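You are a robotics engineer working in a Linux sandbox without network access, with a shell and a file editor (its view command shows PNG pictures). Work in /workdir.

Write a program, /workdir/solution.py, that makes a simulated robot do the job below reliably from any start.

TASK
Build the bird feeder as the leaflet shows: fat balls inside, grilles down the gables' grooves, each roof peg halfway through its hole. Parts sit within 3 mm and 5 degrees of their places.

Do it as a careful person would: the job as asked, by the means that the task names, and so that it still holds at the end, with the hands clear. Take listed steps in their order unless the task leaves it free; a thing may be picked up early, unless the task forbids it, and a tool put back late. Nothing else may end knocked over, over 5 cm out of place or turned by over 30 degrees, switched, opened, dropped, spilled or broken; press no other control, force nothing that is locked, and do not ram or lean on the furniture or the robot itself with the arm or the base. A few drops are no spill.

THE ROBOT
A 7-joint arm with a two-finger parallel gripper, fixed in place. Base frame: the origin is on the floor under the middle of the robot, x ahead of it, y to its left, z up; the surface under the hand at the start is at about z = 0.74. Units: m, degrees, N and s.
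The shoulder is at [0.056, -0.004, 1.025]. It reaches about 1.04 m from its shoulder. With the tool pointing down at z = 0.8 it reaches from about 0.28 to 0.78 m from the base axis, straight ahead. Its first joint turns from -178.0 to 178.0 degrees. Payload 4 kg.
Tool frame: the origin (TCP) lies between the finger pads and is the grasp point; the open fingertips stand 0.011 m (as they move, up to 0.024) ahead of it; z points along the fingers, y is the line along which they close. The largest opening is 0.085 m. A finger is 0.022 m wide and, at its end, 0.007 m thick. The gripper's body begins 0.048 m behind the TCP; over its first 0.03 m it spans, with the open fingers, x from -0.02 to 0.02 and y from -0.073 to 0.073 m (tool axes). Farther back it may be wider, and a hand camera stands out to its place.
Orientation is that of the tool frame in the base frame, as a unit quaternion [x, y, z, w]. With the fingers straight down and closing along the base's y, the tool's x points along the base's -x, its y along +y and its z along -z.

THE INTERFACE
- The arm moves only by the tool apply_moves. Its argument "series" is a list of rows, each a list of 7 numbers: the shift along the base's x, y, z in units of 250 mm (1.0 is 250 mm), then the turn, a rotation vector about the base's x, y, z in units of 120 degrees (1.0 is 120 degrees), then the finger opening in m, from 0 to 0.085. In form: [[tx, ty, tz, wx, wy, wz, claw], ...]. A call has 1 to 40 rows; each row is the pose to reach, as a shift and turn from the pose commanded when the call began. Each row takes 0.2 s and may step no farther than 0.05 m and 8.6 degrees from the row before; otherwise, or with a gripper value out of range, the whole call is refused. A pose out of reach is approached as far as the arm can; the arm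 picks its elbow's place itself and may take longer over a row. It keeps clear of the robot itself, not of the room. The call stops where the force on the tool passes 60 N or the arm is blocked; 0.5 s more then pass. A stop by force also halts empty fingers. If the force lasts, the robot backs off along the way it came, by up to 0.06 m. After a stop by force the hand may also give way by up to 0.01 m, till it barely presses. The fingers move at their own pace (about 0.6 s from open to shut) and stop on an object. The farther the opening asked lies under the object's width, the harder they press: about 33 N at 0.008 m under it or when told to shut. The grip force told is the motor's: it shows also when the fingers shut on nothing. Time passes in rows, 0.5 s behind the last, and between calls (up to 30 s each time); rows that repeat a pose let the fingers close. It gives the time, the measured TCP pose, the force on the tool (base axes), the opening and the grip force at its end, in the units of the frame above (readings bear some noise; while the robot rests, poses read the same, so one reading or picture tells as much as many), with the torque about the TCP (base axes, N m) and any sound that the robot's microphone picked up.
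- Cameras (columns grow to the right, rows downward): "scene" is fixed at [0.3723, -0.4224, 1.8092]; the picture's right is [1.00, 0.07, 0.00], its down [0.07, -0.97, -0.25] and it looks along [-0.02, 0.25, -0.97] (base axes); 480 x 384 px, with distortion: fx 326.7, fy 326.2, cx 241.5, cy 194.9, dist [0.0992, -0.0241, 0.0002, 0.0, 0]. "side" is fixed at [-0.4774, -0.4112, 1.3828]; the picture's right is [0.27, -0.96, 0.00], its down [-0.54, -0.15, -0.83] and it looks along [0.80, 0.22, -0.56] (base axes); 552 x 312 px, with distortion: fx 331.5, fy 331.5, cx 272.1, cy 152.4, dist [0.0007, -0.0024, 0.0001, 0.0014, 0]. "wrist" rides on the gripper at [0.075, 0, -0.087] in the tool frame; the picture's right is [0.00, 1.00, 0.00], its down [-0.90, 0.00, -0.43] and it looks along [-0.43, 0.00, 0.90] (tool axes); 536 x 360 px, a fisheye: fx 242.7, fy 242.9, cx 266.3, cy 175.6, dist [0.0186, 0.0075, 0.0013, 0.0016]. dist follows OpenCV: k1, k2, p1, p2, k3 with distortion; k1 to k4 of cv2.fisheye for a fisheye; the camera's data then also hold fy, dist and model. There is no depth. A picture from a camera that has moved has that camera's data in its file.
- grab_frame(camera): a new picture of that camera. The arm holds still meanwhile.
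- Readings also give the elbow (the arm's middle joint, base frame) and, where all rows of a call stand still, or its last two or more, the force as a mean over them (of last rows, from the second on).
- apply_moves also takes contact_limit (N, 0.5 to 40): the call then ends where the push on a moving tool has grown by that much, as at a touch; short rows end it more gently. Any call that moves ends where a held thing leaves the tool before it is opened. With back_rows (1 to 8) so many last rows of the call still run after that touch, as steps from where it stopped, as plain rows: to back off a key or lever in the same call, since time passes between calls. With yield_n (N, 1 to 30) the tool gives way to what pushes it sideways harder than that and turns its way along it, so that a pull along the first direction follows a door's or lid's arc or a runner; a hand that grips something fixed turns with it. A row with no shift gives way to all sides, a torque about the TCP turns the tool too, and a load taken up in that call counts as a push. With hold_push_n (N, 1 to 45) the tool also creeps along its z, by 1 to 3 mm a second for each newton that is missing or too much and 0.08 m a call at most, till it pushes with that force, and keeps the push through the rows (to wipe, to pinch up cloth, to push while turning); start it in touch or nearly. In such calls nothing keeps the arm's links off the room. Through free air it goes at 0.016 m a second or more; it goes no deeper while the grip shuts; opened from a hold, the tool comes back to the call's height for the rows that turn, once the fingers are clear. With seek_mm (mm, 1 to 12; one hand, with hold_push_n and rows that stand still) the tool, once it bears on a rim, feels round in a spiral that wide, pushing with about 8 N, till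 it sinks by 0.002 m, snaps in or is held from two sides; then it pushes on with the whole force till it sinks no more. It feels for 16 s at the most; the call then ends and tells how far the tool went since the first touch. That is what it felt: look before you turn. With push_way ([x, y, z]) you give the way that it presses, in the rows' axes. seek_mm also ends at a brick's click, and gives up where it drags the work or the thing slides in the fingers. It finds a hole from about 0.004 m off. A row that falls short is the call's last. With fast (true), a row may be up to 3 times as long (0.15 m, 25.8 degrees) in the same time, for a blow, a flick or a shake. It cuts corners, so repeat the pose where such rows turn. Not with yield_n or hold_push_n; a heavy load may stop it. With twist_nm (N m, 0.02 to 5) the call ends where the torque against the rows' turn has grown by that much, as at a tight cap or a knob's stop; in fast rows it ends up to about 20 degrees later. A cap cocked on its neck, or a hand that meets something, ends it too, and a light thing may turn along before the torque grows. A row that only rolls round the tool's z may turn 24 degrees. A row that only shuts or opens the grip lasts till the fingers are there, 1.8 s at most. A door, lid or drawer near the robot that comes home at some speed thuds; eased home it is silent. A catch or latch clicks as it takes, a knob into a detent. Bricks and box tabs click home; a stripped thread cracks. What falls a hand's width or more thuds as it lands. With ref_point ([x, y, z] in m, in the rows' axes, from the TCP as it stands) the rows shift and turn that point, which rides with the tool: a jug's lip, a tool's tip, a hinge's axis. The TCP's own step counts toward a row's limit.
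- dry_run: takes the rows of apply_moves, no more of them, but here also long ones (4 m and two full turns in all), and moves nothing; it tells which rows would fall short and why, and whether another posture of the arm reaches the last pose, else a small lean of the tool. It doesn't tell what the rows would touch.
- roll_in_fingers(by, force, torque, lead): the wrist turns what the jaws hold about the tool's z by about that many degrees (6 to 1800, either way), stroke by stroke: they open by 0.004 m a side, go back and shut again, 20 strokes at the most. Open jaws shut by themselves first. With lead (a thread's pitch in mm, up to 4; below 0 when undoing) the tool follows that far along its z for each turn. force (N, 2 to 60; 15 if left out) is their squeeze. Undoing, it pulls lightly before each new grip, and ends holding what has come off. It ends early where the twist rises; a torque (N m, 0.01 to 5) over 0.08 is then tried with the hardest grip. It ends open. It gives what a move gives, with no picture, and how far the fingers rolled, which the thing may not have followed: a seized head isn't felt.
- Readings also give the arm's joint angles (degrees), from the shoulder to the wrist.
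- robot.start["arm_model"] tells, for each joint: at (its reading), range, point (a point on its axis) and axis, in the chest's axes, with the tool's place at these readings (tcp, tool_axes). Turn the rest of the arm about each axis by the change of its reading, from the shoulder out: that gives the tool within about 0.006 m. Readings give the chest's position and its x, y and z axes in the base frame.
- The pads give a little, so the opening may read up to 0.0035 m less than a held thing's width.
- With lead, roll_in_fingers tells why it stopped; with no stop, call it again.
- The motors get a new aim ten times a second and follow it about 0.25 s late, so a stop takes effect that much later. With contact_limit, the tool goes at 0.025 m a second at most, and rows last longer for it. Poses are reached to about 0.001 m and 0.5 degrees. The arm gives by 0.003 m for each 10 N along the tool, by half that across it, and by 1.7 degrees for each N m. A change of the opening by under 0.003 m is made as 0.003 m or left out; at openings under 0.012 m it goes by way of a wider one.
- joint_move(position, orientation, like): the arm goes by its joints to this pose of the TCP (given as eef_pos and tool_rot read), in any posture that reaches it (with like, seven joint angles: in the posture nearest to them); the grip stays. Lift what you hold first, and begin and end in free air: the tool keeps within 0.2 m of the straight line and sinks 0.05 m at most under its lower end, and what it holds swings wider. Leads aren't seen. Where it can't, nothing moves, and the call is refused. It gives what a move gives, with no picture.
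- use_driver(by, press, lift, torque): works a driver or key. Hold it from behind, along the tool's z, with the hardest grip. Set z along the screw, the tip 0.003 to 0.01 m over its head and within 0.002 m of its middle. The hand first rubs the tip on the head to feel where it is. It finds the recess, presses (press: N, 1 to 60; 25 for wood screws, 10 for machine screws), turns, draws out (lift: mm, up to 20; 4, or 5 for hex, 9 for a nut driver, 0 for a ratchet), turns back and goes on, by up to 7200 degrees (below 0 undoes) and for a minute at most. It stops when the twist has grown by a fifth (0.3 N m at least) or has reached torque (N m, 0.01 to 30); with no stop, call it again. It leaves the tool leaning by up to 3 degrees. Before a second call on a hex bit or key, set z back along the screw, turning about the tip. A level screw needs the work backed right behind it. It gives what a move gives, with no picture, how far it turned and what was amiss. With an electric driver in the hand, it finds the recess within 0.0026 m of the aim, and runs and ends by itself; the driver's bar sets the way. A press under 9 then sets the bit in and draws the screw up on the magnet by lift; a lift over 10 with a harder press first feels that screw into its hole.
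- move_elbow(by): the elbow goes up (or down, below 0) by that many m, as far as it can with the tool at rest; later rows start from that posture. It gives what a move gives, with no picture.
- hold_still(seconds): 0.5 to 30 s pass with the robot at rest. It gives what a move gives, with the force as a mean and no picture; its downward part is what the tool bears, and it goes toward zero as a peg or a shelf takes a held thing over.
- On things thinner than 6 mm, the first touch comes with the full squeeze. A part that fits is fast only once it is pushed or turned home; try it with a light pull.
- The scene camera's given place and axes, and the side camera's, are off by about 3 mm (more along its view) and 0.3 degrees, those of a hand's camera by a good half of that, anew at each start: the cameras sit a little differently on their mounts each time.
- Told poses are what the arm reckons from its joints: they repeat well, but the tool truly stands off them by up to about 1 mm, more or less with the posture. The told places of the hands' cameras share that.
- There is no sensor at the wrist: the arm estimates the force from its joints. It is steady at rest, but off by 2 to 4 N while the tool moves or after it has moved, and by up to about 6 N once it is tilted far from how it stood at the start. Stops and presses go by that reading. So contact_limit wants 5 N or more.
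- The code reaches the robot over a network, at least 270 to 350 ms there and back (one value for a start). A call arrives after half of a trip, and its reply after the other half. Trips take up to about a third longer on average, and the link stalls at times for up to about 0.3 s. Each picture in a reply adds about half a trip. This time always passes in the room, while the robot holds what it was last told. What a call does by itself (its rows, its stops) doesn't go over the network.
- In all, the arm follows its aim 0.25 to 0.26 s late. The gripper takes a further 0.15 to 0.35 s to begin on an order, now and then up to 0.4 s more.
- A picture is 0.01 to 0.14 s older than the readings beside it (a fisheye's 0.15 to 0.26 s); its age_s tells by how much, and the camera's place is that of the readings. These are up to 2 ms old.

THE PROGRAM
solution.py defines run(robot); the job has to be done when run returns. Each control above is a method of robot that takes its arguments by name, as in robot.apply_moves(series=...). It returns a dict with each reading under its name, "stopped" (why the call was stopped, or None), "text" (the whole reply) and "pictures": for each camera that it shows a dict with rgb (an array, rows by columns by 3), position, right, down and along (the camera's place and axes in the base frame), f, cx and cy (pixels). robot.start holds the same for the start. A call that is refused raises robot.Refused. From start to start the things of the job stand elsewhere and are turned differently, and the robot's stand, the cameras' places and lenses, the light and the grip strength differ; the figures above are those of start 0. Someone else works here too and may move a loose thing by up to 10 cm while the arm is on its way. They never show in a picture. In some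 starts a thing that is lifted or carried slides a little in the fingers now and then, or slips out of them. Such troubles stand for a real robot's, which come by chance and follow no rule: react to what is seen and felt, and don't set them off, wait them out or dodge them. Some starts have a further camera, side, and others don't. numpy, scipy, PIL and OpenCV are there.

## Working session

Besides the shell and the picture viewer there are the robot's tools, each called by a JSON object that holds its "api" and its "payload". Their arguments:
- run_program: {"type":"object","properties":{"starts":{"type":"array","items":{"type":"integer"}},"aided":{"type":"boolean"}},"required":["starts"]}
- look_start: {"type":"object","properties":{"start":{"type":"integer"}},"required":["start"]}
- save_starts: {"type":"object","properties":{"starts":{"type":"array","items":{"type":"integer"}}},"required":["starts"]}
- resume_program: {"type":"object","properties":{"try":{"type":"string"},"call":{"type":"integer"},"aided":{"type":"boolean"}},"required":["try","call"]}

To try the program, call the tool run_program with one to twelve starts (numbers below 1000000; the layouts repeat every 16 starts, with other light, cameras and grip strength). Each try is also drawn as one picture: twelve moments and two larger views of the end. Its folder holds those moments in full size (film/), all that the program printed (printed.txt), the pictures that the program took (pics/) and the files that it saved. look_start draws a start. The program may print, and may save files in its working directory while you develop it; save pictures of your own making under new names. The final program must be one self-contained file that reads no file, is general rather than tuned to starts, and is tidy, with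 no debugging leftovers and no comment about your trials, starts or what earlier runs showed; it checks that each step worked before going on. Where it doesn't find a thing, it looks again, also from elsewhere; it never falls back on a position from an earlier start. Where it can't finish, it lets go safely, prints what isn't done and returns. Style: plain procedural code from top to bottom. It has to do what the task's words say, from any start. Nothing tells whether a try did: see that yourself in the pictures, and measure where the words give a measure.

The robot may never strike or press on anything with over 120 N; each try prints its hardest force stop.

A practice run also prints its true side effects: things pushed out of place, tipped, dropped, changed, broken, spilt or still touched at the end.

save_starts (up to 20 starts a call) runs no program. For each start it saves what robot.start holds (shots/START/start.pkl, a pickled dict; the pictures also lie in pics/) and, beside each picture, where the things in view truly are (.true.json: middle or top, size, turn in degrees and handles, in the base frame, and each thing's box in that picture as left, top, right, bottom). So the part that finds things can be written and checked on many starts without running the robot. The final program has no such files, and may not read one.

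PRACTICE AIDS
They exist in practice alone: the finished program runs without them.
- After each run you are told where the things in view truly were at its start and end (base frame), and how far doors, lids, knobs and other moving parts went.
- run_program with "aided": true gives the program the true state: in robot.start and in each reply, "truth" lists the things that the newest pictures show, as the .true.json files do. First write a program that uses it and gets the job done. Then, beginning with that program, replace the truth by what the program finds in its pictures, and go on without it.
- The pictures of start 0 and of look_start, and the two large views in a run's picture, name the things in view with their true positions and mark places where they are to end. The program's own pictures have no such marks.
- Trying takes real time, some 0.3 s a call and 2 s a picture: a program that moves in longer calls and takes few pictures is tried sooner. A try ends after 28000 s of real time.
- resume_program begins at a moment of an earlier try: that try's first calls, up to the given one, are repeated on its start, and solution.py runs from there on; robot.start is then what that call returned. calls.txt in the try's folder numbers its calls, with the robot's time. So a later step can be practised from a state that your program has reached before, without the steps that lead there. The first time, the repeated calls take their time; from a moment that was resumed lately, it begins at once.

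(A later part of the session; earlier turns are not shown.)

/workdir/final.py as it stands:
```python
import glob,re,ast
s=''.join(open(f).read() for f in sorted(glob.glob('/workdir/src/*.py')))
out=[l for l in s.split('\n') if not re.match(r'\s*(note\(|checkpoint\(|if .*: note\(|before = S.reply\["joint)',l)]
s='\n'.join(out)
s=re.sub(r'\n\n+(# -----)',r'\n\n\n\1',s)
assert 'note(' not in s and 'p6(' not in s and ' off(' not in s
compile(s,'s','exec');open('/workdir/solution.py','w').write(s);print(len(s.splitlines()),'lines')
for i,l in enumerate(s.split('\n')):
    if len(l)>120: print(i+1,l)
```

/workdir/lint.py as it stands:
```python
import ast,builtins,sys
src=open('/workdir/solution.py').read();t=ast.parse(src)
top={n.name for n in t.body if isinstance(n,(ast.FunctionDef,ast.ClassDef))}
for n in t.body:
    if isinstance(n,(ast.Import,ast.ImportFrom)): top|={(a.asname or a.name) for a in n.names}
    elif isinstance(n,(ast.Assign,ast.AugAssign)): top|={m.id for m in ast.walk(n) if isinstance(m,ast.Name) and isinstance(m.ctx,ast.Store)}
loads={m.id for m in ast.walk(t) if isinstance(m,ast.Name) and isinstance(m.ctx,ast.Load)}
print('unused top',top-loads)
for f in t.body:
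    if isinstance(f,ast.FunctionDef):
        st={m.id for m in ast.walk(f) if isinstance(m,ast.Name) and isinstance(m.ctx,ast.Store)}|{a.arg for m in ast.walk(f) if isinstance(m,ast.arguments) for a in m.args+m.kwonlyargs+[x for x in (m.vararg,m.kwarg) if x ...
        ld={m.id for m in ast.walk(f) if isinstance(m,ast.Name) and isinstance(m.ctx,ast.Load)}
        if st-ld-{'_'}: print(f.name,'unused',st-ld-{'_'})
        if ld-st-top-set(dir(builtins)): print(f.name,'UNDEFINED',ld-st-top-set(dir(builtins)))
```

```bash
cd /workdir && python final.py && python lint.py; cp solution.py solution_043.py; wc solution.py; ls src; grep -n "#" solution.py | head -50
```

```text
1763 lines
unused top {'run'}
 1763 12160 89472 solution.py
a_geometry.py
b_models.py
c_sight.py
d_motion.py
e_find.py
f_handle.py
g_run.py
20:# ---------------------------------------------------------------- poses and solids
146:# ---------------------------------------------------------------- the kit and the gripper
348:# ---------------------------------------------------------------- pictures
785:# ---------------------------------------------------------------- moving the arm
971:# ---------------------------------------------------------------- finding things
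1169:# ---------------------------------------------------------------- taking and fitting parts
1612:# ---------------------------------------------------------------- the job
```

{"api": "run_program", "payload": {"starts": [5004,5005,5006,5007,5008,5009,5010,5011,5012,5013,5014,5015]}}

```text
start 5004: the program ran to its end; ended at 1058 s after 528 calls; force stops 0; side effects: none; picture: runs/043_start5004/film.png
truly, at the start (base frame, m): green gable middle [0.686, -0.156, 0.832], turned -135.0 degrees; wire grille middle [0.6, -0.107, 0.792], turned -135.0 degrees; short roof peg middle [0.277, -0.281, 0.767], turned -135.0 degrees; long perch middle [0.392, -0.166, 0.767], turned -135.0 degrees; sunflower seed cup middle [0.574, 0.018, 0.767], turned -155.0 degrees; green gable middle [0.636, -0.205, 0.832], turned 45.0 degrees; wire grille middle [0.561, -0.068, 0.792], turned -135.0 degrees; short roof peg middle [0.245, -0.25, 0.767], turned -135.0 degrees; long perch middle [0.361, -0.134, 0.767], turned -135.0 degrees; peanut cup middle [0.483, 0.058, 0.763], turned 38.0 degrees; fat ball middle [0.187, -0.315, 0.781], turned -135.0 degrees; fat ball middle [0.131, -0.371, 0.781], turned -135.0 degrees; fat ball middle [0.074, -0.428, 0.781], turned -135.0 degrees; red feeder roof middle [0.23, -0.513, 0.78], turned -45.0 degrees; feeder floor middle [0.431, -0.326, 0.776], turned -135.0 degrees; joinery board middle [0.393, -0.287, 0.759], turned -135.0 degrees
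truly, at the end (base frame, m): green gable middle [0.369, -0.387, 0.839], turned -135.0 degrees; wire grille middle [0.454, -0.346, 0.816], turned 45.0 degrees; short roof peg middle [0.493, -0.262, 0.9], turned -135.0 degrees; long perch middle [0.478, -0.372, 0.793], turned -135.0 degrees; sunflower seed cup middle [0.525, -0.232, 0.781], turned 96.0 degrees; green gable middle [0.493, -0.262, 0.838], turned 45.0 degrees; wire grille middle [0.41, -0.302, 0.816], turned 45.0 degrees; short roof peg middle [0.369, -0.387, 0.9], turned -135.0 degrees; long perch middle [0.384, -0.278, 0.793], turned -135.0 degrees; peanut cup middle [0.338, -0.418, 0.781], turned -36.0 degrees; fat ball middle [0.431, -0.325, 0.797], turned -75.0 degrees; fat ball middle [0.468, -0.289, 0.797], turned -1.0 degrees; fat ball middle [0.394, -0.362, 0.797], turned 165.0 degrees; red feeder roof middle [0.431, -0.325, 0.884], turned -135.0 degrees; joinery board middle [0.393, -0.287, 0.759], turned -135.0 degrees; feeder floor middle [0.431, -0.325, 0.776], turned -135.0 degrees
The feeder is built.

start 5005: the program ran to its end; ended at 1240 s after 667 calls; force stops 0; side effects: none; picture: runs/043_start5005/film.png
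truly, at the start (base frame, m): green gable middle [0.721, -0.12, 0.832], turned -135.0 degrees; wire grille middle [0.636, -0.071, 0.792], turned -135.0 degrees; short roof peg middle [0.313, -0.246, 0.767], turned -135.0 degrees; long perch middle [0.428, -0.131, 0.767], turned -135.0 degrees; sunflower seed cup middle [0.563, 0.105, 0.767], turned 131.0 degrees; green gable middle [0.672, -0.17, 0.832], turned 45.0 degrees; wire grille middle [0.597, -0.033, 0.792], turned -135.0 degrees; short roof peg middle [0.281, -0.214, 0.767], turned -135.0 degrees; long perch middle [0.396, -0.099, 0.767], turned -135.0 degrees; peanut cup middle [0.735, -0.049, 0.767], turned 14.0 degrees; fat ball middle [0.275, -0.327, 0.776], turned -145.0 degrees; fat ball middle [0.166, -0.336, 0.781], turned -135.0 degrees; fat ball middle [0.053, -0.392, 0.776], turned 104.0 degrees; red feeder roof middle [0.265, -0.477, 0.78], turned -45.0 degrees; feeder floor middle [0.467, -0.29, 0.776], turned -135.0 degrees; joinery board middle [0.428, -0.251, 0.759], turned -135.0 degrees
truly, at the end (base frame, m): green gable middle [0.405, -0.352, 0.839], turned -135.0 degrees; wire grille middle [0.49, -0.311, 0.816], turned -135.0 degrees; short roof peg middle [0.528, -0.229, 0.9], turned -135.0 degrees; long perch middle [0.513, -0.337, 0.793], turned 45.0 degrees; sunflower seed cup middle [0.56, -0.197, 0.781], turned -163.0 degrees; green gable middle [0.529, -0.228, 0.838], turned 45.0 degrees; wire grille middle [0.446, -0.267, 0.816], turned 45.0 degrees; short roof peg middle [0.404, -0.352, 0.9], turned 45.0 degrees; long perch middle [0.419, -0.243, 0.793], turned -135.0 degrees; peanut cup middle [0.373, -0.383, 0.781], turned 14.0 degrees; fat ball middle [0.467,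 -0.29, 0.797], turned 156.0 degrees; fat ball middle [0.503, -0.253, 0.797], turned -16.0 degrees; fat ball middle [0.43, -0.327, 0.797], turned -45.0 degrees; red feeder roof middle [0.466, -0.289, 0.884], turned 45.0 degrees; joinery board middle [0.428, -0.251, 0.759], turned -135.0 degrees; feeder floor middle [0.467, -0.29, 0.776], turned -135.0 degrees
The feeder is built.

start 5006: the program ran to its end; ended at 1095 s after 537 calls; force stops 0; side effects: none; picture: runs/043_start5006/film.png
truly, at the start (base frame, m): green gable middle [0.757, -0.085, 0.832], turned -135.0 degrees; wire grille middle [0.671, -0.036, 0.792], turned -135.0 degrees; short roof peg middle [0.348, -0.211, 0.767], turned -135.0 degrees; long perch middle [0.463, -0.096, 0.767], turned -135.0 degrees; sunflower seed cup middle [0.56, 0.075, 0.767], turned 52.0 degrees; green gable middle [0.707, -0.134, 0.832], turned 45.0 degrees; wire grille middle [0.632, 0.003, 0.792], turned -135.0 degrees; short roof peg middle [0.316, -0.179, 0.767], turned -135.0 degrees; long perch middle [0.431, -0.064, 0.767], turned -135.0 degrees; peanut cup middle [0.428, 0.007, 0.762], turned -160.0 degrees; fat ball middle [0.258, -0.244, 0.781], turned -135.0 degrees; fat ball middle [0.201, -0.301, 0.781], turned -135.0 degrees; fat ball middle [0.145, -0.357, 0.781], turned -135.0 degrees; red feeder roof middle [0.3, -0.442, 0.78], turned -45.0 degrees; feeder floor middle [0.502, -0.255, 0.776], turned -135.0 degrees; joinery board middle [0.463, -0.216, 0.759], turned -135.0 degrees
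truly, at the end (base frame, m): green gable middle [0.439, -0.317, 0.838], turned -135.0 degrees; wire grille middle [0.525, -0.275, 0.816], turned 45.0 degrees; short roof peg middle [0.564, -0.192, 0.9], turned -135.0 degrees; long perch middle [0.549, -0.3, 0.793], turned -135.0 degrees; sunflower seed cup middle [0.596, -0.161, 0.781], turned -178.0 degrees; green gable middle [0.564, -0.192, 0.838], turned 45.0 degrees; wire grille middle [0.481, -0.231, 0.816], turned 45.0 degrees; short roof peg middle [0.439, -0.317, 0.9], turned -135.0 degrees; long perch middle [0.455, -0.209, 0.793], turned 45.0 degrees; peanut cup middle [0.409, -0.347, 0.781], turned 124.0 degrees; fat ball middle [0.502, -0.255, 0.797], turned -75.0 degrees; fat ball middle [0.539, -0.218, 0.797], turned -1.0 degrees; fat ball middle [0.465, -0.291, 0.797], turned -165.0 degrees; red feeder roof middle [0.502, -0.255, 0.884], turned 45.0 degrees; joinery board middle [0.463, -0.216, 0.759], turned -135.0 degrees; feeder floor middle [0.502, -0.255, 0.776], turned -135.0 degrees
The feeder is built.

start 5007: the program ran to its end; ended at 1510 s after 761 calls; force stops 0; side effects: none; picture: runs/043_start5007/film.png
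truly, at the start (base frame, m): green gable middle [0.686, -0.085, 0.832], turned -135.0 degrees; wire grille middle [0.6, -0.036, 0.792], turned -135.0 degrees; short roof peg middle [0.277, -0.211, 0.767], turned -135.0 degrees; long perch middle [0.392, -0.095, 0.767], turned -135.0 degrees; sunflower seed cup middle [0.704, -0.011, 0.767], turned -24.0 degrees; green gable middle [0.636, -0.134, 0.832], turned 45.0 degrees; wire grille middle [0.561, 0.003, 0.792], turned -135.0 degrees; short roof peg middle [0.245, -0.179, 0.767], turned -135.0 degrees; long perch middle [0.361, -0.064, 0.767], turned -135.0 degrees; peanut cup middle [0.742, -0.076, 0.767], turned -113.0 degrees; fat ball middle [0.187, -0.244, 0.781], turned -135.0 degrees; fat ball middle [0.131, -0.301, 0.781], turned -135.0 degrees; fat ball middle [0.035, -0.34, 0.776], turned 111.0 degrees; red feeder roof middle [0.23, -0.442, 0.78], turned -45.0 degrees; feeder floor middle [0.432, -0.255, 0.776], turned -135.0 degrees; joinery board middle [0.393, -0.216, 0.759], turned -135.0 degrees
truly, at the end (base frame, m): green gable middle [0.374, -0.304, 0.838], turned -137.0 degrees; wire grille middle [0.46, -0.265, 0.816], turned 43.0 degrees; short roof peg middle [0.502, -0.183, 0.9], turned -137.0 degrees; long perch middle [0.483, -0.292, 0.793], turned -137.0 degrees; sunflower seed cup middle [0.535, -0.153, 0.781], turned 95.0 degrees; green gable middle [0.502, -0.183, 0.838], turned 43.0 degrees; wire grille middle [0.418, -0.221, 0.816], turned 43.0 degrees; short roof peg middle [0.373, -0.305, 0.9], turned 43.0 degrees; long perch middle [0.396, -0.198, 0.799], turned -135.0 degrees; peanut cup middle [0.342, -0.335, 0.781], turned -79.0 degrees; fat ball middle [0.438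, -0.244, 0.797], turned -77.0 degrees; fat ball middle [0.476, -0.209, 0.797], turned -2.0 degrees; fat ball middle [0.4, -0.28, 0.797], turned -8.0 degrees; red feeder roof middle [0.437, -0.244, 0.884], turned 43.0 degrees; joinery board middle [0.393, -0.216, 0.759], turned -135.0 degrees; feeder floor middle [0.438, -0.244, 0.776], turned -137.0 degrees
The feeder is built.

start 5008: the program ran to its end; ended at 1103 s after 546 calls; force stops 0; side effects: none; picture: runs/043_start5008/film.png
truly, at the start (base frame, m): green gable middle [0.651, -0.12, 0.832], turned -135.0 degrees; wire grille middle [0.565, -0.072, 0.792], turned -135.0 degrees; short roof peg middle [0.242, -0.246, 0.767], turned -135.0 degrees; long perch middle [0.357, -0.131, 0.767], turned -135.0 degrees; sunflower seed cup middle [0.675, -0.055, 0.767], turned -81.0 degrees; green gable middle [0.601, -0.17, 0.832], turned 45.0 degrees; wire grille middle [0.526, -0.033, 0.792], turned -135.0 degrees; short roof peg middle [0.21, -0.214, 0.767], turned -135.0 degrees; long perch middle [0.325, -0.099, 0.767], turned -135.0 degrees; peanut cup middle [0.4, 0.03, 0.767], turned 1.0 degrees; fat ball middle [0.152, -0.279, 0.781], turned -135.0 degrees; fat ball middle [0.063, -0.31, 0.776], turned 135.0 degrees; fat ball middle [-0.01, -0.402, 0.776], turned 77.0 degrees; red feeder roof middle [0.194, -0.477, 0.78], turned -45.0 degrees; bird feeder leaflet middle [0.514, -0.522, 0.873], turned -137.0 degrees; feeder floor middle [0.396, -0.29, 0.776], turned -135.0 degrees
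truly, at the end (base frame, m): green gable middle [0.334, -0.352, 0.839], turned -135.0 degrees; wire grille middle [0.419, -0.311, 0.816], turned -135.0 degrees; short roof peg middle [0.459, -0.227, 0.9], turned -135.0 degrees; long perch middle [0.442, -0.337, 0.793], turned 45.0 degrees; sunflower seed cup middle [0.489, -0.198, 0.781], turned 40.0 degrees; green gable middle [0.459, -0.228, 0.838], turned 45.0 degrees; wire grille middle [0.375, -0.267, 0.816], turned -135.0 degrees; short roof peg middle [0.333, -0.352, 0.9], turned -135.0 degrees; long perch middle [0.349, -0.244, 0.793], turned 45.0 degrees; peanut cup middle [0.303, -0.383, 0.781], turned -96.0 degrees; fat ball middle [0.396, -0.29, 0.797], turned -60.0 degrees; fat ball middle [0.433, -0.253, 0.797], turned -151.0 degrees; fat ball middle [0.359, -0.327, 0.797], turned -45.0 degrees; red feeder roof middle [0.396, -0.29, 0.884], turned -135.0 degrees; joinery board middle [0.357, -0.251, 0.759], turned -135.0 degrees; feeder floor middle [0.396, -0.29, 0.776], turned -135.0 degrees
The feeder is built.

start 5009: the program ran to its end; ended at 1162 s after 568 calls; force stops 0; side effects: none; picture: runs/043_start5009/film.png
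truly, at the start (base frame, m): green gable middle [0.651, -0.12, 0.832], turned -135.0 degrees; wire grille middle [0.565, -0.071, 0.792], turned -135.0 degrees; short roof peg middle [0.242, -0.246, 0.767], turned -135.0 degrees; long perch middle [0.357, -0.131, 0.767], turned -135.0 degrees; sunflower seed cup middle [0.52, 0.087, 0.767], turned 69.0 degrees; green gable middle [0.601, -0.17, 0.832], turned 45.0 degrees; wire grille middle [0.526, -0.033, 0.792], turned -135.0 degrees; short roof peg middle [0.21, -0.214, 0.767], turned -135.0 degrees; long perch middle [0.325, -0.099, 0.767], turned -135.0 degrees; peanut cup middle [0.455, 0.049, 0.767], turned 136.0 degrees; fat ball middle [0.152, -0.279, 0.781], turned -135.0 degrees; fat ball middle [0.095, -0.336, 0.781], turned -135.0 degrees; fat ball middle [0.0, -0.41, 0.776], turned -168.0 degrees; red feeder roof middle [0.194, -0.477, 0.78], turned -45.0 degrees
truly, at the end (base frame, m): green gable middle [0.334, -0.352, 0.838], turned -135.0 degrees; wire grille middle [0.419, -0.311, 0.816], turned 45.0 degrees; short roof peg middle [0.459, -0.227, 0.9], turned -135.0 degrees; long perch middle [0.443, -0.337, 0.793], turned 45.0 degrees; sunflower seed cup middle [0.489, -0.197, 0.781], turned 140.0 degrees; green gable middle [0.459, -0.228, 0.838], turned 45.0 degrees; wire grille middle [0.376, -0.268, 0.816], turned -135.0 degrees; short roof peg middle [0.333, -0.353, 0.9], turned -135.0 degrees; long perch middle [0.35, -0.243, 0.793], turned 45.0 degrees; peanut cup middle [0.303, -0.384, 0.781], turned 125.0 degrees; fat ball middle [0.396, -0.29, 0.797], turned -75.0 degrees; fat ball middle [0.433, -0.253, 0.797], turned -15.0 degrees; fat ball middle [0.359, -0.327, 0.797],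 turned 43.0 degrees; red feeder roof middle [0.397, -0.29, 0.884], turned 45.0 degrees; joinery board middle [0.357, -0.251, 0.759], turned -135.0 degrees; feeder floor middle [0.396, -0.29, 0.776], turned -135.0 degrees
The feeder is built.

start 5010: the program ran to its end; ended at 1077 s after 527 calls; force stops 0; side effects: none; picture: runs/043_start5010/film.png
truly, at the start (base frame, m): green gable middle [0.595, 0.425, 0.832], turned -90.0 degrees; wire grille middle [0.5, 0.399, 0.792], turned -90.0 degrees; short roof peg middle [0.395, 0.047, 0.767], turned -90.0 degrees; long perch middle [0.395, 0.21, 0.767], turned -90.0 degrees; sunflower seed cup middle [0.294, 0.234, 0.761], turned -163.0 degrees; green gable middle [0.595, 0.355, 0.832], turned 90.0 degrees; wire grille middle [0.445, 0.399, 0.792], turned -90.0 degrees; short roof peg middle [0.35, 0.047, 0.767], turned -90.0 degrees; long perch middle [0.35, 0.21, 0.767], turned -90.0 degrees; peanut cup middle [0.366, 0.408, 0.767], turned 151.0 degrees; fat ball middle [0.355, -0.04, 0.781], turned -90.0 degrees; fat ball middle [0.355, -0.12, 0.781], turned -90.0 degrees; fat ball middle [0.36, -0.295, 0.764], turned 37.0 degrees; red feeder roof middle [0.539, -0.174, 0.78], turned 167.0 degrees; joinery board middle [0.48, 0.125, 0.759], turned -90.0 degrees; feeder floor middle [0.535, 0.125, 0.776], turned -90.0 degrees
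truly, at the end (base frame, m): green gable middle [0.535, 0.037, 0.838], turned -90.0 degrees; wire grille middle [0.567, 0.127, 0.816], turned -90.0 degrees; short roof peg middle [0.536, 0.214, 0.9], turned 90.0 degrees; long perch middle [0.601, 0.126, 0.793], turned -90.0 degrees; sunflower seed cup middle [0.535, 0.257, 0.781], turned -92.0 degrees; green gable middle [0.536, 0.214, 0.838], turned 90.0 degrees; wire grille middle [0.505, 0.127, 0.816], turned -90.0 degrees; short roof peg middle [0.535, 0.037, 0.9], turned 90.0 degrees; long perch middle [0.469, 0.125, 0.793], turned -90.0 degrees; peanut cup middle [0.535, -0.006, 0.781], turned 175.0 degrees; fat ball middle [0.535, 0.125, 0.797], turned -45.0 degrees; fat ball middle [0.535, 0.177, 0.797], turned 58.0 degrees; fat ball middle [0.535, 0.073, 0.797], turned -114.0 degrees; red feeder roof middle [0.536, 0.125, 0.884], turned -90.0 degrees; joinery board middle [0.48, 0.125, 0.759], turned -90.0 degrees; feeder floor middle [0.535, 0.125, 0.776], turned -90.0 degrees
The feeder is built.

start 5011: the program ran to its end; ended at 1120 s after 532 calls; force stops 0; side effects: none; picture: runs/043_start5011/film.png
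truly, at the start (base frame, m): green gable middle [0.757, -0.014, 0.832], turned -135.0 degrees; wire grille middle [0.671, 0.035, 0.792], turned -135.0 degrees; short roof peg middle [0.348, -0.14, 0.767], turned -135.0 degrees; long perch middle [0.463, -0.025, 0.767], turned -135.0 degrees; sunflower seed cup middle [0.613, 0.118, 0.767], turned 169.0 degrees; green gable middle [0.707, -0.064, 0.832], turned 45.0 degrees; wire grille middle [0.632, 0.073, 0.792], turned -135.0 degrees; short roof peg middle [0.316, -0.108, 0.767], turned -135.0 degrees; long perch middle [0.431, 0.007, 0.767], turned -135.0 degrees; peanut cup middle [0.422, 0.072, 0.762], turned -63.0 degrees; fat ball middle [0.258, -0.173, 0.781], turned -135.0 degrees; fat ball middle [0.201, -0.23, 0.781], turned -135.0 degrees; fat ball middle [0.081, -0.355, 0.764], turned -54.0 degrees; red feeder roof middle [0.3, -0.371, 0.78], turned -45.0 degrees; joinery board middle [0.463, -0.145, 0.759], turned -135.0 degrees; feeder floor middle [0.502, -0.184, 0.776], turned -135.0 degrees
truly, at the end (base frame, m): green gable middle [0.439, -0.246, 0.838], turned -135.0 degrees; wire grille middle [0.525, -0.205, 0.816], turned -135.0 degrees; short roof peg middle [0.564, -0.121, 0.9], turned 45.0 degrees; long perch middle [0.548, -0.23, 0.793], turned -135.0 degrees; sunflower seed cup middle [0.595, -0.09, 0.781], turned 86.0 degrees; green gable middle [0.564, -0.121, 0.838], turned 45.0 degrees; wire grille middle [0.481, -0.161, 0.816], turned -135.0 degrees; short roof peg middle [0.439, -0.246, 0.9], turned 45.0 degrees; long perch middle [0.455, -0.137, 0.793], turned -135.0 degrees; peanut cup middle [0.409, -0.276, 0.781], turned -134.0 degrees; fat ball middle [0.502, -0.184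, 0.797], turned -91.0 degrees; fat ball middle [0.539, -0.147, 0.797], turned -1.0 degrees; fat ball middle [0.465, -0.221, 0.797], turned -154.0 degrees; red feeder roof middle [0.501, -0.184, 0.884], turned 45.0 degrees; joinery board middle [0.463, -0.145, 0.759], turned -135.0 degrees; feeder floor middle [0.502, -0.184, 0.776], turned -135.0 degrees
The feeder is built.

start 5012: the program ran to its end; ended at 1124 s after 562 calls; force stops 0; side effects: none; picture: runs/043_start5012/film.png
truly, at the start (base frame, m): green gable middle [0.792, -0.12, 0.832], turned -135.0 degrees; wire grille middle [0.706, -0.072, 0.792], turned -135.0 degrees; short roof peg middle [0.383, -0.246, 0.767], turned -135.0 degrees; long perch middle [0.498, -0.131, 0.767], turned -135.0 degrees; sunflower seed cup middle [0.699, 0.095, 0.761], turned 47.0 degrees; green gable middle [0.742, -0.17, 0.832], turned 45.0 degrees; wire grille middle [0.668, -0.033, 0.792], turned -135.0 degrees; short roof peg middle [0.351, -0.214, 0.767], turned -135.0 degrees; long perch middle [0.467, -0.099, 0.767], turned -135.0 degrees; peanut cup middle [0.574, 0.017, 0.767], turned -21.0 degrees; fat ball middle [0.293, -0.279, 0.781], turned -135.0 degrees; fat ball middle [0.216, -0.3, 0.776], turned 124.0 degrees; fat ball middle [0.135, -0.482, 0.764], turned -107.0 degrees; red feeder roof middle [0.306, -0.48, 0.78], turned 42.0 degrees; joinery board middle [0.499, -0.251, 0.759], turned -135.0 degrees; feeder floor middle [0.538, -0.29, 0.776], turned -135.0 degrees
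truly, at the end (base frame, m): green gable middle [0.475, -0.353, 0.838], turned -135.0 degrees; wire grille middle [0.56, -0.311, 0.816], turned 45.0 degrees; short roof peg middle [0.599, -0.228, 0.9], turned -135.0 degrees; long perch middle [0.583, -0.337, 0.793], turned -135.0 degrees; sunflower seed cup middle [0.63, -0.198, 0.781], turned -145.0 degrees; green gable middle [0.6, -0.227, 0.838], turned 45.0 degrees; wire grille middle [0.517, -0.267, 0.816], turned 45.0 degrees; short roof peg middle [0.475, -0.353, 0.9], turned -135.0 degrees; long perch middle [0.49, -0.244, 0.793], turned 45.0 degrees; peanut cup middle [0.444, -0.383, 0.781], turned -45.0 degrees; fat ball middle [0.537, -0.29, 0.797], turned -45.0 degrees; fat ball middle [0.574, -0.253, 0.797], turned -163.0 degrees; fat ball middle [0.501, -0.327, 0.797], turned 147.0 degrees; red feeder roof middle [0.537, -0.29, 0.884], turned 45.0 degrees; joinery board middle [0.499, -0.251, 0.759], turned -135.0 degrees; feeder floor middle [0.538, -0.29, 0.776], turned -135.0 degrees
The feeder is built.

start 5013: the program ran to its end; ended at 1115 s after 557 calls; force stops 0; side effects: none; picture: runs/043_start5013/film.png
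truly, at the start (base frame, m): green gable middle [0.495, 0.375, 0.832], turned -90.0 degrees; wire grille middle [0.4, 0.349, 0.792], turned -90.0 degrees; short roof peg middle [0.295, -0.003, 0.767], turned -90.0 degrees; long perch middle [0.295, 0.16, 0.767], turned -90.0 degrees; sunflower seed cup middle [0.265, 0.455, 0.763], turned 133.0 degrees; green gable middle [0.495, 0.305, 0.832], turned 90.0 degrees; wire grille middle [0.345, 0.349, 0.792], turned -90.0 degrees; short roof peg middle [0.25, -0.003, 0.767], turned -90.0 degrees; long perch middle [0.25, 0.16, 0.767], turned -90.0 degrees; peanut cup middle [0.177, 0.298, 0.76], turned 102.0 degrees; fat ball middle [0.255, -0.09, 0.781], turned -90.0 degrees; fat ball middle [0.218, -0.283, 0.776], turned 29.0 degrees; fat ball middle [0.39, -0.319, 0.764], turned 8.0 degrees; red feeder roof middle [0.425, -0.2, 0.78], turned 0.0 degrees
truly, at the end (base frame, m): green gable middle [0.434, -0.012, 0.839], turned -90.0 degrees; wire grille middle [0.466, 0.077, 0.816], turned -90.0 degrees; short roof peg middle [0.434, 0.164, 0.9], turned -90.0 degrees; long perch middle [0.501, 0.076, 0.793], turned -90.0 degrees; sunflower seed cup middle [0.435, 0.207, 0.781], turned -68.0 degrees; green gable middle [0.434, 0.164, 0.838], turned 90.0 degrees; wire grille middle [0.404, 0.076, 0.816], turned -90.0 degrees; short roof peg middle [0.435, -0.013, 0.9], turned -90.0 degrees; long perch middle [0.369, 0.075, 0.793], turned -90.0 degrees; peanut cup middle [0.434, -0.057, 0.781], turned -107.0 degrees; fat ball middle [0.435, 0.075, 0.797], turned -44.0 degrees; fat ball middle [0.435, 0.127, 0.797], turned 87.0 degrees; fat ball middle [0.435, 0.023, 0.797], turned 83.0 degrees; red feeder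 roof middle [0.434, 0.076, 0.884], turned -90.0 degrees; joinery board middle [0.38, 0.075, 0.759], turned -90.0 degrees; feeder floor middle [0.435, 0.075, 0.776], turned -90.0 degrees
The feeder is built.

start 5014: the program ran to its end; ended at 1085 s after 525 calls; force stops 0; side effects: none; picture: runs/043_start5014/film.png
truly, at the start (base frame, m): green gable middle [0.686, -0.085, 0.832], turned -135.0 degrees; wire grille middle [0.6, -0.036, 0.792], turned -135.0 degrees; short roof peg middle [0.277, -0.211, 0.767], turned -135.0 degrees; long perch middle [0.392, -0.096, 0.767], turned -135.0 degrees; sunflower seed cup middle [0.715, 0.008, 0.761], turned -92.0 degrees; green gable middle [0.636, -0.134, 0.832], turned 45.0 degrees; wire grille middle [0.561, 0.003, 0.792], turned -135.0 degrees; short roof peg middle [0.245, -0.179, 0.767], turned -135.0 degrees; long perch middle [0.361, -0.064, 0.767], turned -135.0 degrees; peanut cup middle [0.499, 0.008, 0.767], turned -68.0 degrees; fat ball middle [0.187, -0.244, 0.781], turned -135.0 degrees; fat ball middle [0.131, -0.301, 0.781], turned -135.0 degrees; fat ball middle [-0.054, -0.399, 0.764], turned -164.0 degrees; red feeder roof middle [0.23, -0.442, 0.78], turned -45.0 degrees; feeder floor middle [0.431, -0.255, 0.776], turned -135.0 degrees; bird feeder leaflet middle [0.534, -0.484, 0.873], turned -135.0 degrees
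truly, at the end (base frame, m): green gable middle [0.369, -0.316, 0.839], turned -135.0 degrees; wire grille middle [0.454, -0.276, 0.816], turned -135.0 degrees; short roof peg middle [0.494, -0.192, 0.9], turned -135.0 degrees; long perch middle [0.478, -0.302, 0.793], turned -135.0 degrees; sunflower seed cup middle [0.524, -0.162, 0.781], turned 73.0 degrees; green gable middle [0.494, -0.192, 0.838], turned 45.0 degrees; wire grille middle [0.41, -0.232, 0.816], turned -135.0 degrees; short roof peg middle [0.369, -0.317, 0.9], turned -135.0 degrees; long perch middle [0.384, -0.208, 0.793], turned -135.0 degrees; peanut cup middle [0.338, -0.348, 0.781], turned 76.0 degrees; fat ball middle [0.431, -0.255, 0.797], turned -60.0 degrees; fat ball middle [0.468, -0.218, 0.797], turned -2.0 degrees; fat ball middle [0.394, -0.291, 0.797], turned 57.0 degrees; red feeder roof middle [0.431, -0.254, 0.884], turned 45.0 degrees; joinery board middle [0.393, -0.216, 0.759], turned -135.0 degrees; feeder floor middle [0.431, -0.255, 0.776], turned -135.0 degrees
The feeder is built.

start 5015: the program ran to its end; ended at 1220 s after 598 calls; force stops 0; side effects: none; picture: runs/043_start5015/film.png
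truly, at the start (base frame, m): green gable middle [0.65, -0.191, 0.832], turned -135.0 degrees; wire grille middle [0.565, -0.142, 0.792], turned -135.0 degrees; short roof peg middle [0.242, -0.317, 0.767], turned -135.0 degrees; long perch middle [0.357, -0.202, 0.767], turned -135.0 degrees; sunflower seed cup middle [0.453, 0.002, 0.767], turned -42.0 degrees; green gable middle [0.601, -0.241, 0.832], turned 45.0 degrees; wire grille middle [0.526, -0.103, 0.792], turned -135.0 degrees; short roof peg middle [0.21, -0.285, 0.767], turned -135.0 degrees; long perch middle [0.325, -0.17, 0.767], turned -135.0 degrees; peanut cup middle [0.267, -0.15, 0.761], turned 173.0 degrees; fat ball middle [-0.047, -0.483, 0.764], turned 113.0 degrees; fat ball middle [0.095, -0.407, 0.781], turned -135.0 degrees; fat ball middle [0.039, -0.463, 0.781], turned -135.0 degrees; red feeder roof middle [0.194, -0.548, 0.78], turned -45.0 degrees; feeder floor middle [0.396, -0.361, 0.776], turned -135.0 degrees; joinery board middle [0.357, -0.322, 0.759], turned -135.0 degrees
truly, at the end (base frame, m): green gable middle [0.334, -0.422, 0.839], turned -135.0 degrees; wire grille middle [0.419, -0.381, 0.816], turned -135.0 degrees; short roof peg middle [0.459, -0.297, 0.9], turned -135.0 degrees; long perch middle [0.442, -0.407, 0.793], turned 45.0 degrees; sunflower seed cup middle [0.49, -0.267, 0.781], turned 78.0 degrees; green gable middle [0.458, -0.298, 0.838], turned 45.0 degrees; wire grille middle [0.375, -0.338, 0.816], turned -135.0 degrees; short roof peg middle [0.334, -0.421, 0.9], turned -135.0 degrees; long perch middle [0.35, -0.313, 0.793], turned 45.0 degrees; peanut cup middle [0.303, -0.454, 0.781], turned 97.0 degrees; fat ball middle [0.359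, -0.397, 0.797], turned 9.0 degrees; fat ball middle [0.396, -0.361, 0.797], turned -75.0 degrees; fat ball middle [0.433, -0.324, 0.797], turned 14.0 degrees; red feeder roof middle [0.396, -0.36, 0.884], turned 45.0 degrees; joinery board middle [0.357, -0.322, 0.759], turned -135.0 degrees; feeder floor middle [0.396, -0.361, 0.776], turned -135.0 degrees
The feeder is built.
```

View /workdir/runs/043_start5007/film.png

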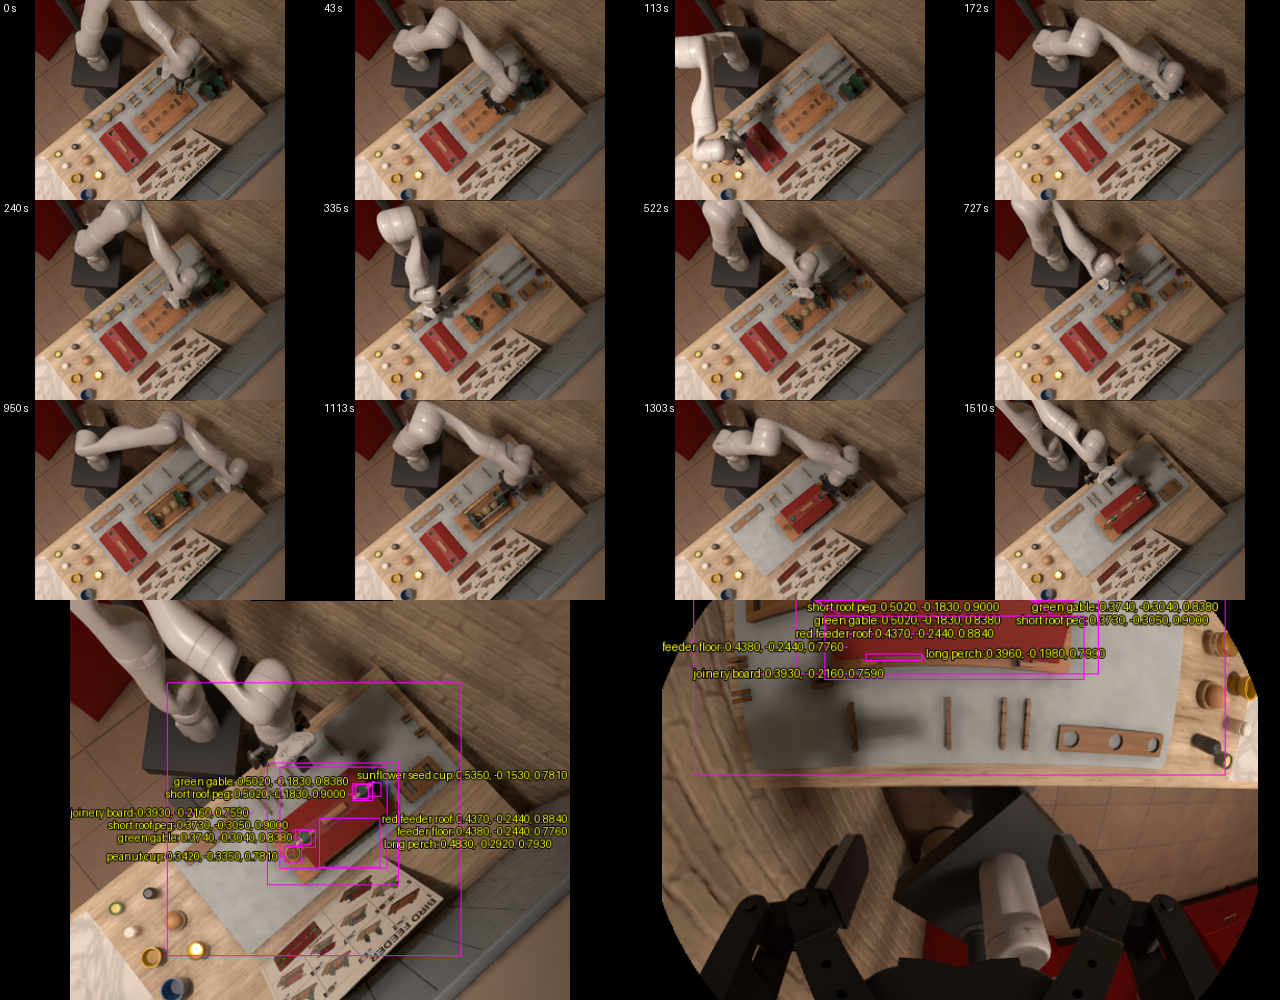

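```bash
cd /workdir && ls runs/043_start5007/pics | grep png | wc -l; cat runs/043_start5007/printed.txt; sed -n 1,400p src/g_run.py
```

```text
210
The feeder is built.


# ---------------------------------------------------------------- the job

LAST_VIEWS = [((-110, 0, 60), 150, 330, 10), ((0, -60, 40), 150, 270, 25), ((110, 0, 60), 150, 200, 10),
              ((0, 60, 40), 170, 270, -25)]


def fitted_at(seat):
    return next((part for part in S.parts if part.seat is not None and np.allclose(part.seat, seat)), None)


def splay(views):
    """How much farther apart than their feet the gables' tops stand. A grille that has missed a groove splays them."""
    poses = [leaning_pose(gable, views) for gable in standing_gables()]
    note('   splay', round(norm((poses[0] - poses[1]) @ (0, 0, 110, 1)) - 176, 1), [off(GABLE, P) for P in poses])
    return norm((poses[0] - poses[1]) @ (0, 0, 110, 1)) - 176


def sits_right(part, views):
    """Whether a fitted part that was just measured is in its place on the floor."""
    measured = part.pose
    check_site(views)
    part.pose = measured
    distance, angle = misfit(part)
    note('FITTED', part.kind.name, round(distance, 1), round(angle, 1), true_seat(part.kind, part.pose))
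    return distance < 2.7 and angle < 4.5 and not (part.kind is GRILLE and splay(views) > 3.5)


def next_loose(kind, seat):
    """The loose part of a kind that lies nearest to a seat; one that has given trouble has to wait."""
    loose = [part for part in S.parts if part.kind is kind and part.seat is None]
    lost = [part for part in loose if part.pose is None and part.last_seen is not None]
    if lost or all(part.pose is None for part in loose):
        search(kind, lost[0].last_seen if lost else None)
        S.unexplored = []
    found = [part for part in loose if part.pose is not None]
    if not found:
        raise Trouble(f"a {kind.name} wasn't found")
    return min(found, key=lambda part: (part.looks, norm((part.pose - seat)[:2, 3])))


def centre_peg(part):
    """Measures a peg in its hole and moves it toward halfway. Gives whether it is there."""
    pushed_to = part.pose
    right = sits_right(part, locate(part))
    if part.looks == 1:
        part.standoff = np.clip(part.standoff + (inv(pushed_to) @ part.pose)[0, 3], 37, 41)
    depth = peg_depths(part).mean()
    note('DEPTH', peg_depths(part), round(part.standoff, 1), part.pushes)
    if depth < -min(2.0, 0.6 + 0.3 * part.pushes):
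        push_peg(part, -0.3 - depth)
        return False
    if depth > 1.8 and part.looks > 1:
        draw_peg(part, depth + 6)
    return right and depth <= 1.8


def try_step(kind, seat):
    """Takes one step of the leaflet on from wherever it stands. Gives whether it is done."""
    part = fitted_at(seat) or next_loose(kind, seat)
    if kind is PEG and part.seat is not None:
        return centre_peg(part)
    views = locate(part, None if part.seat is None else seat_pose(kind, seat))
    if part.seat is not None and sits_right(part, views):
        return True
    if part.seat is not None and part.looks == 1:
        return False
    plan = plan_grasp(part, seat, views)
    if plan is None:
        set_aside(part, seat, views)
        return False
    note('plan', round(plan.cost, 1), angles_of(part.pose @ plan.spin @ plan.hold.tool), plan.opening)
    take(part, plan)
    put(part, seat)
    if kind is PEG:
        push_peg(part, -3 - peg_depths(part).mean())
    return False


def recover():
    """After a trouble: lifts the hand clear, unwinds a twisted arm or a flipped wrist, and sets down what the hand
    still holds or notes what it has lost."""
    part = S.held
    if part and not holding():
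        points = apply(S.tool @ S.grip, np.vstack(part.kind.hulls))
        S.unexplored = [np.vstack([points - 25 * Z, points * (1, 1, 0) + TABLE * Z])]
        S.held, part.pose, part.last_seen = None, None, points.mean(axis=0)
        move(opening=S.hold.width + part.kind.gape, rest=2)
    move(shift(z=np.clip(190 - S.aim[2, 3], 0, 50)) @ S.aim, pace=8, contact_limit=12)
    if abs(S.reply["joint angles"][2]) > 80 or S.reply["joint angles"][5] < 0:
        high = shift(z=60) @ PARKED
        move(shift(z=high[2, 3] - S.aim[2, 3]) @ S.aim)
        if S.aim[2, 3] > (270 if S.held else 210):
            swing_to(high)
    if S.held:
        put_back(part)


def do_step(kind, seat):
    trouble = None
    for _ in range(30):
        try:
            if trouble:
                recover()
            trouble = None
            if try_step(kind, seat):
                return
        except (Trouble, S.robot.Refused) as error:
            trouble = error
            note('TROUBLE', trouble)
    raise Trouble(trouble or f"a {kind.name} doesn't sit right")


def doubtful_steps():
    """Looks over the finished feeder. Gives the steps to go through again: a cup's if it seems to have moved, and
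    those of the pegs, since fitting the second one rocks the first."""
    views = [look_at(*entry) for entry in LAST_VIEWS]
    check_site(views)
    doubtful = []
    for kind, seat in LEAFLET:
        if kind.filling:
            expected = seat_pose(kind, seat)
            pose, support = fit(kind, expected, views, (2, 2, 1, 0.3, 0.3, 1), None, blockers(fitted_at(seat)))
            note('LAST', kind.name, difference(expected, pose), round(support, 2), true_seat(kind, pose))
            if support < 0.3 or norm((pose - expected)[:3, 3]) > 2.5:
                doubtful.append((kind, seat))
    return doubtful + LEAFLET[-2:]


def clear_away():
    """Sets down whatever the hand still holds and takes the hand well away from the feeder."""
    try:
        recover()
        travel(PARKED, opening=85)
    except (Trouble, S.robot.Refused):
        if S.held:
            advance(shift(z=-300) @ S.aim, -Z, 0, 4, 6)
            let_go(S.hold.width + S.held.kind.gape)
        move(shift(z=80) @ S.aim, pace=8, contact_limit=12)


def run(robot):
    S.robot, S.bench, S.mount_error = robot, shift(z=776), np.eye(4)
    S.floor, S.held, S.racks, S.unexplored, S.searches = part_of(FLOOR), None, [], UNEXPLORED, 0
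    S.parts = [S.floor] + [part_of(kind) for kind, _ in LEAFLET]
    read(robot.start)
    S.aim, S.opening = S.tool, 85.0
    steps = LEAFLET[:]
    try:
        survey()
        for last_round in (False, True):
            while steps:
                checkpoint(*steps[0])
                do_step(*steps[0])
                steps.pop(0)
            steps = [] if last_round else doubtful_steps()
        print("The feeder is built.")
    except (Trouble, robot.Refused) as error:
        print(f"Stopped: {error}. Not done:", ", ".join(kind.name for kind, _ in steps) or "the last check")
    clear_away()
```

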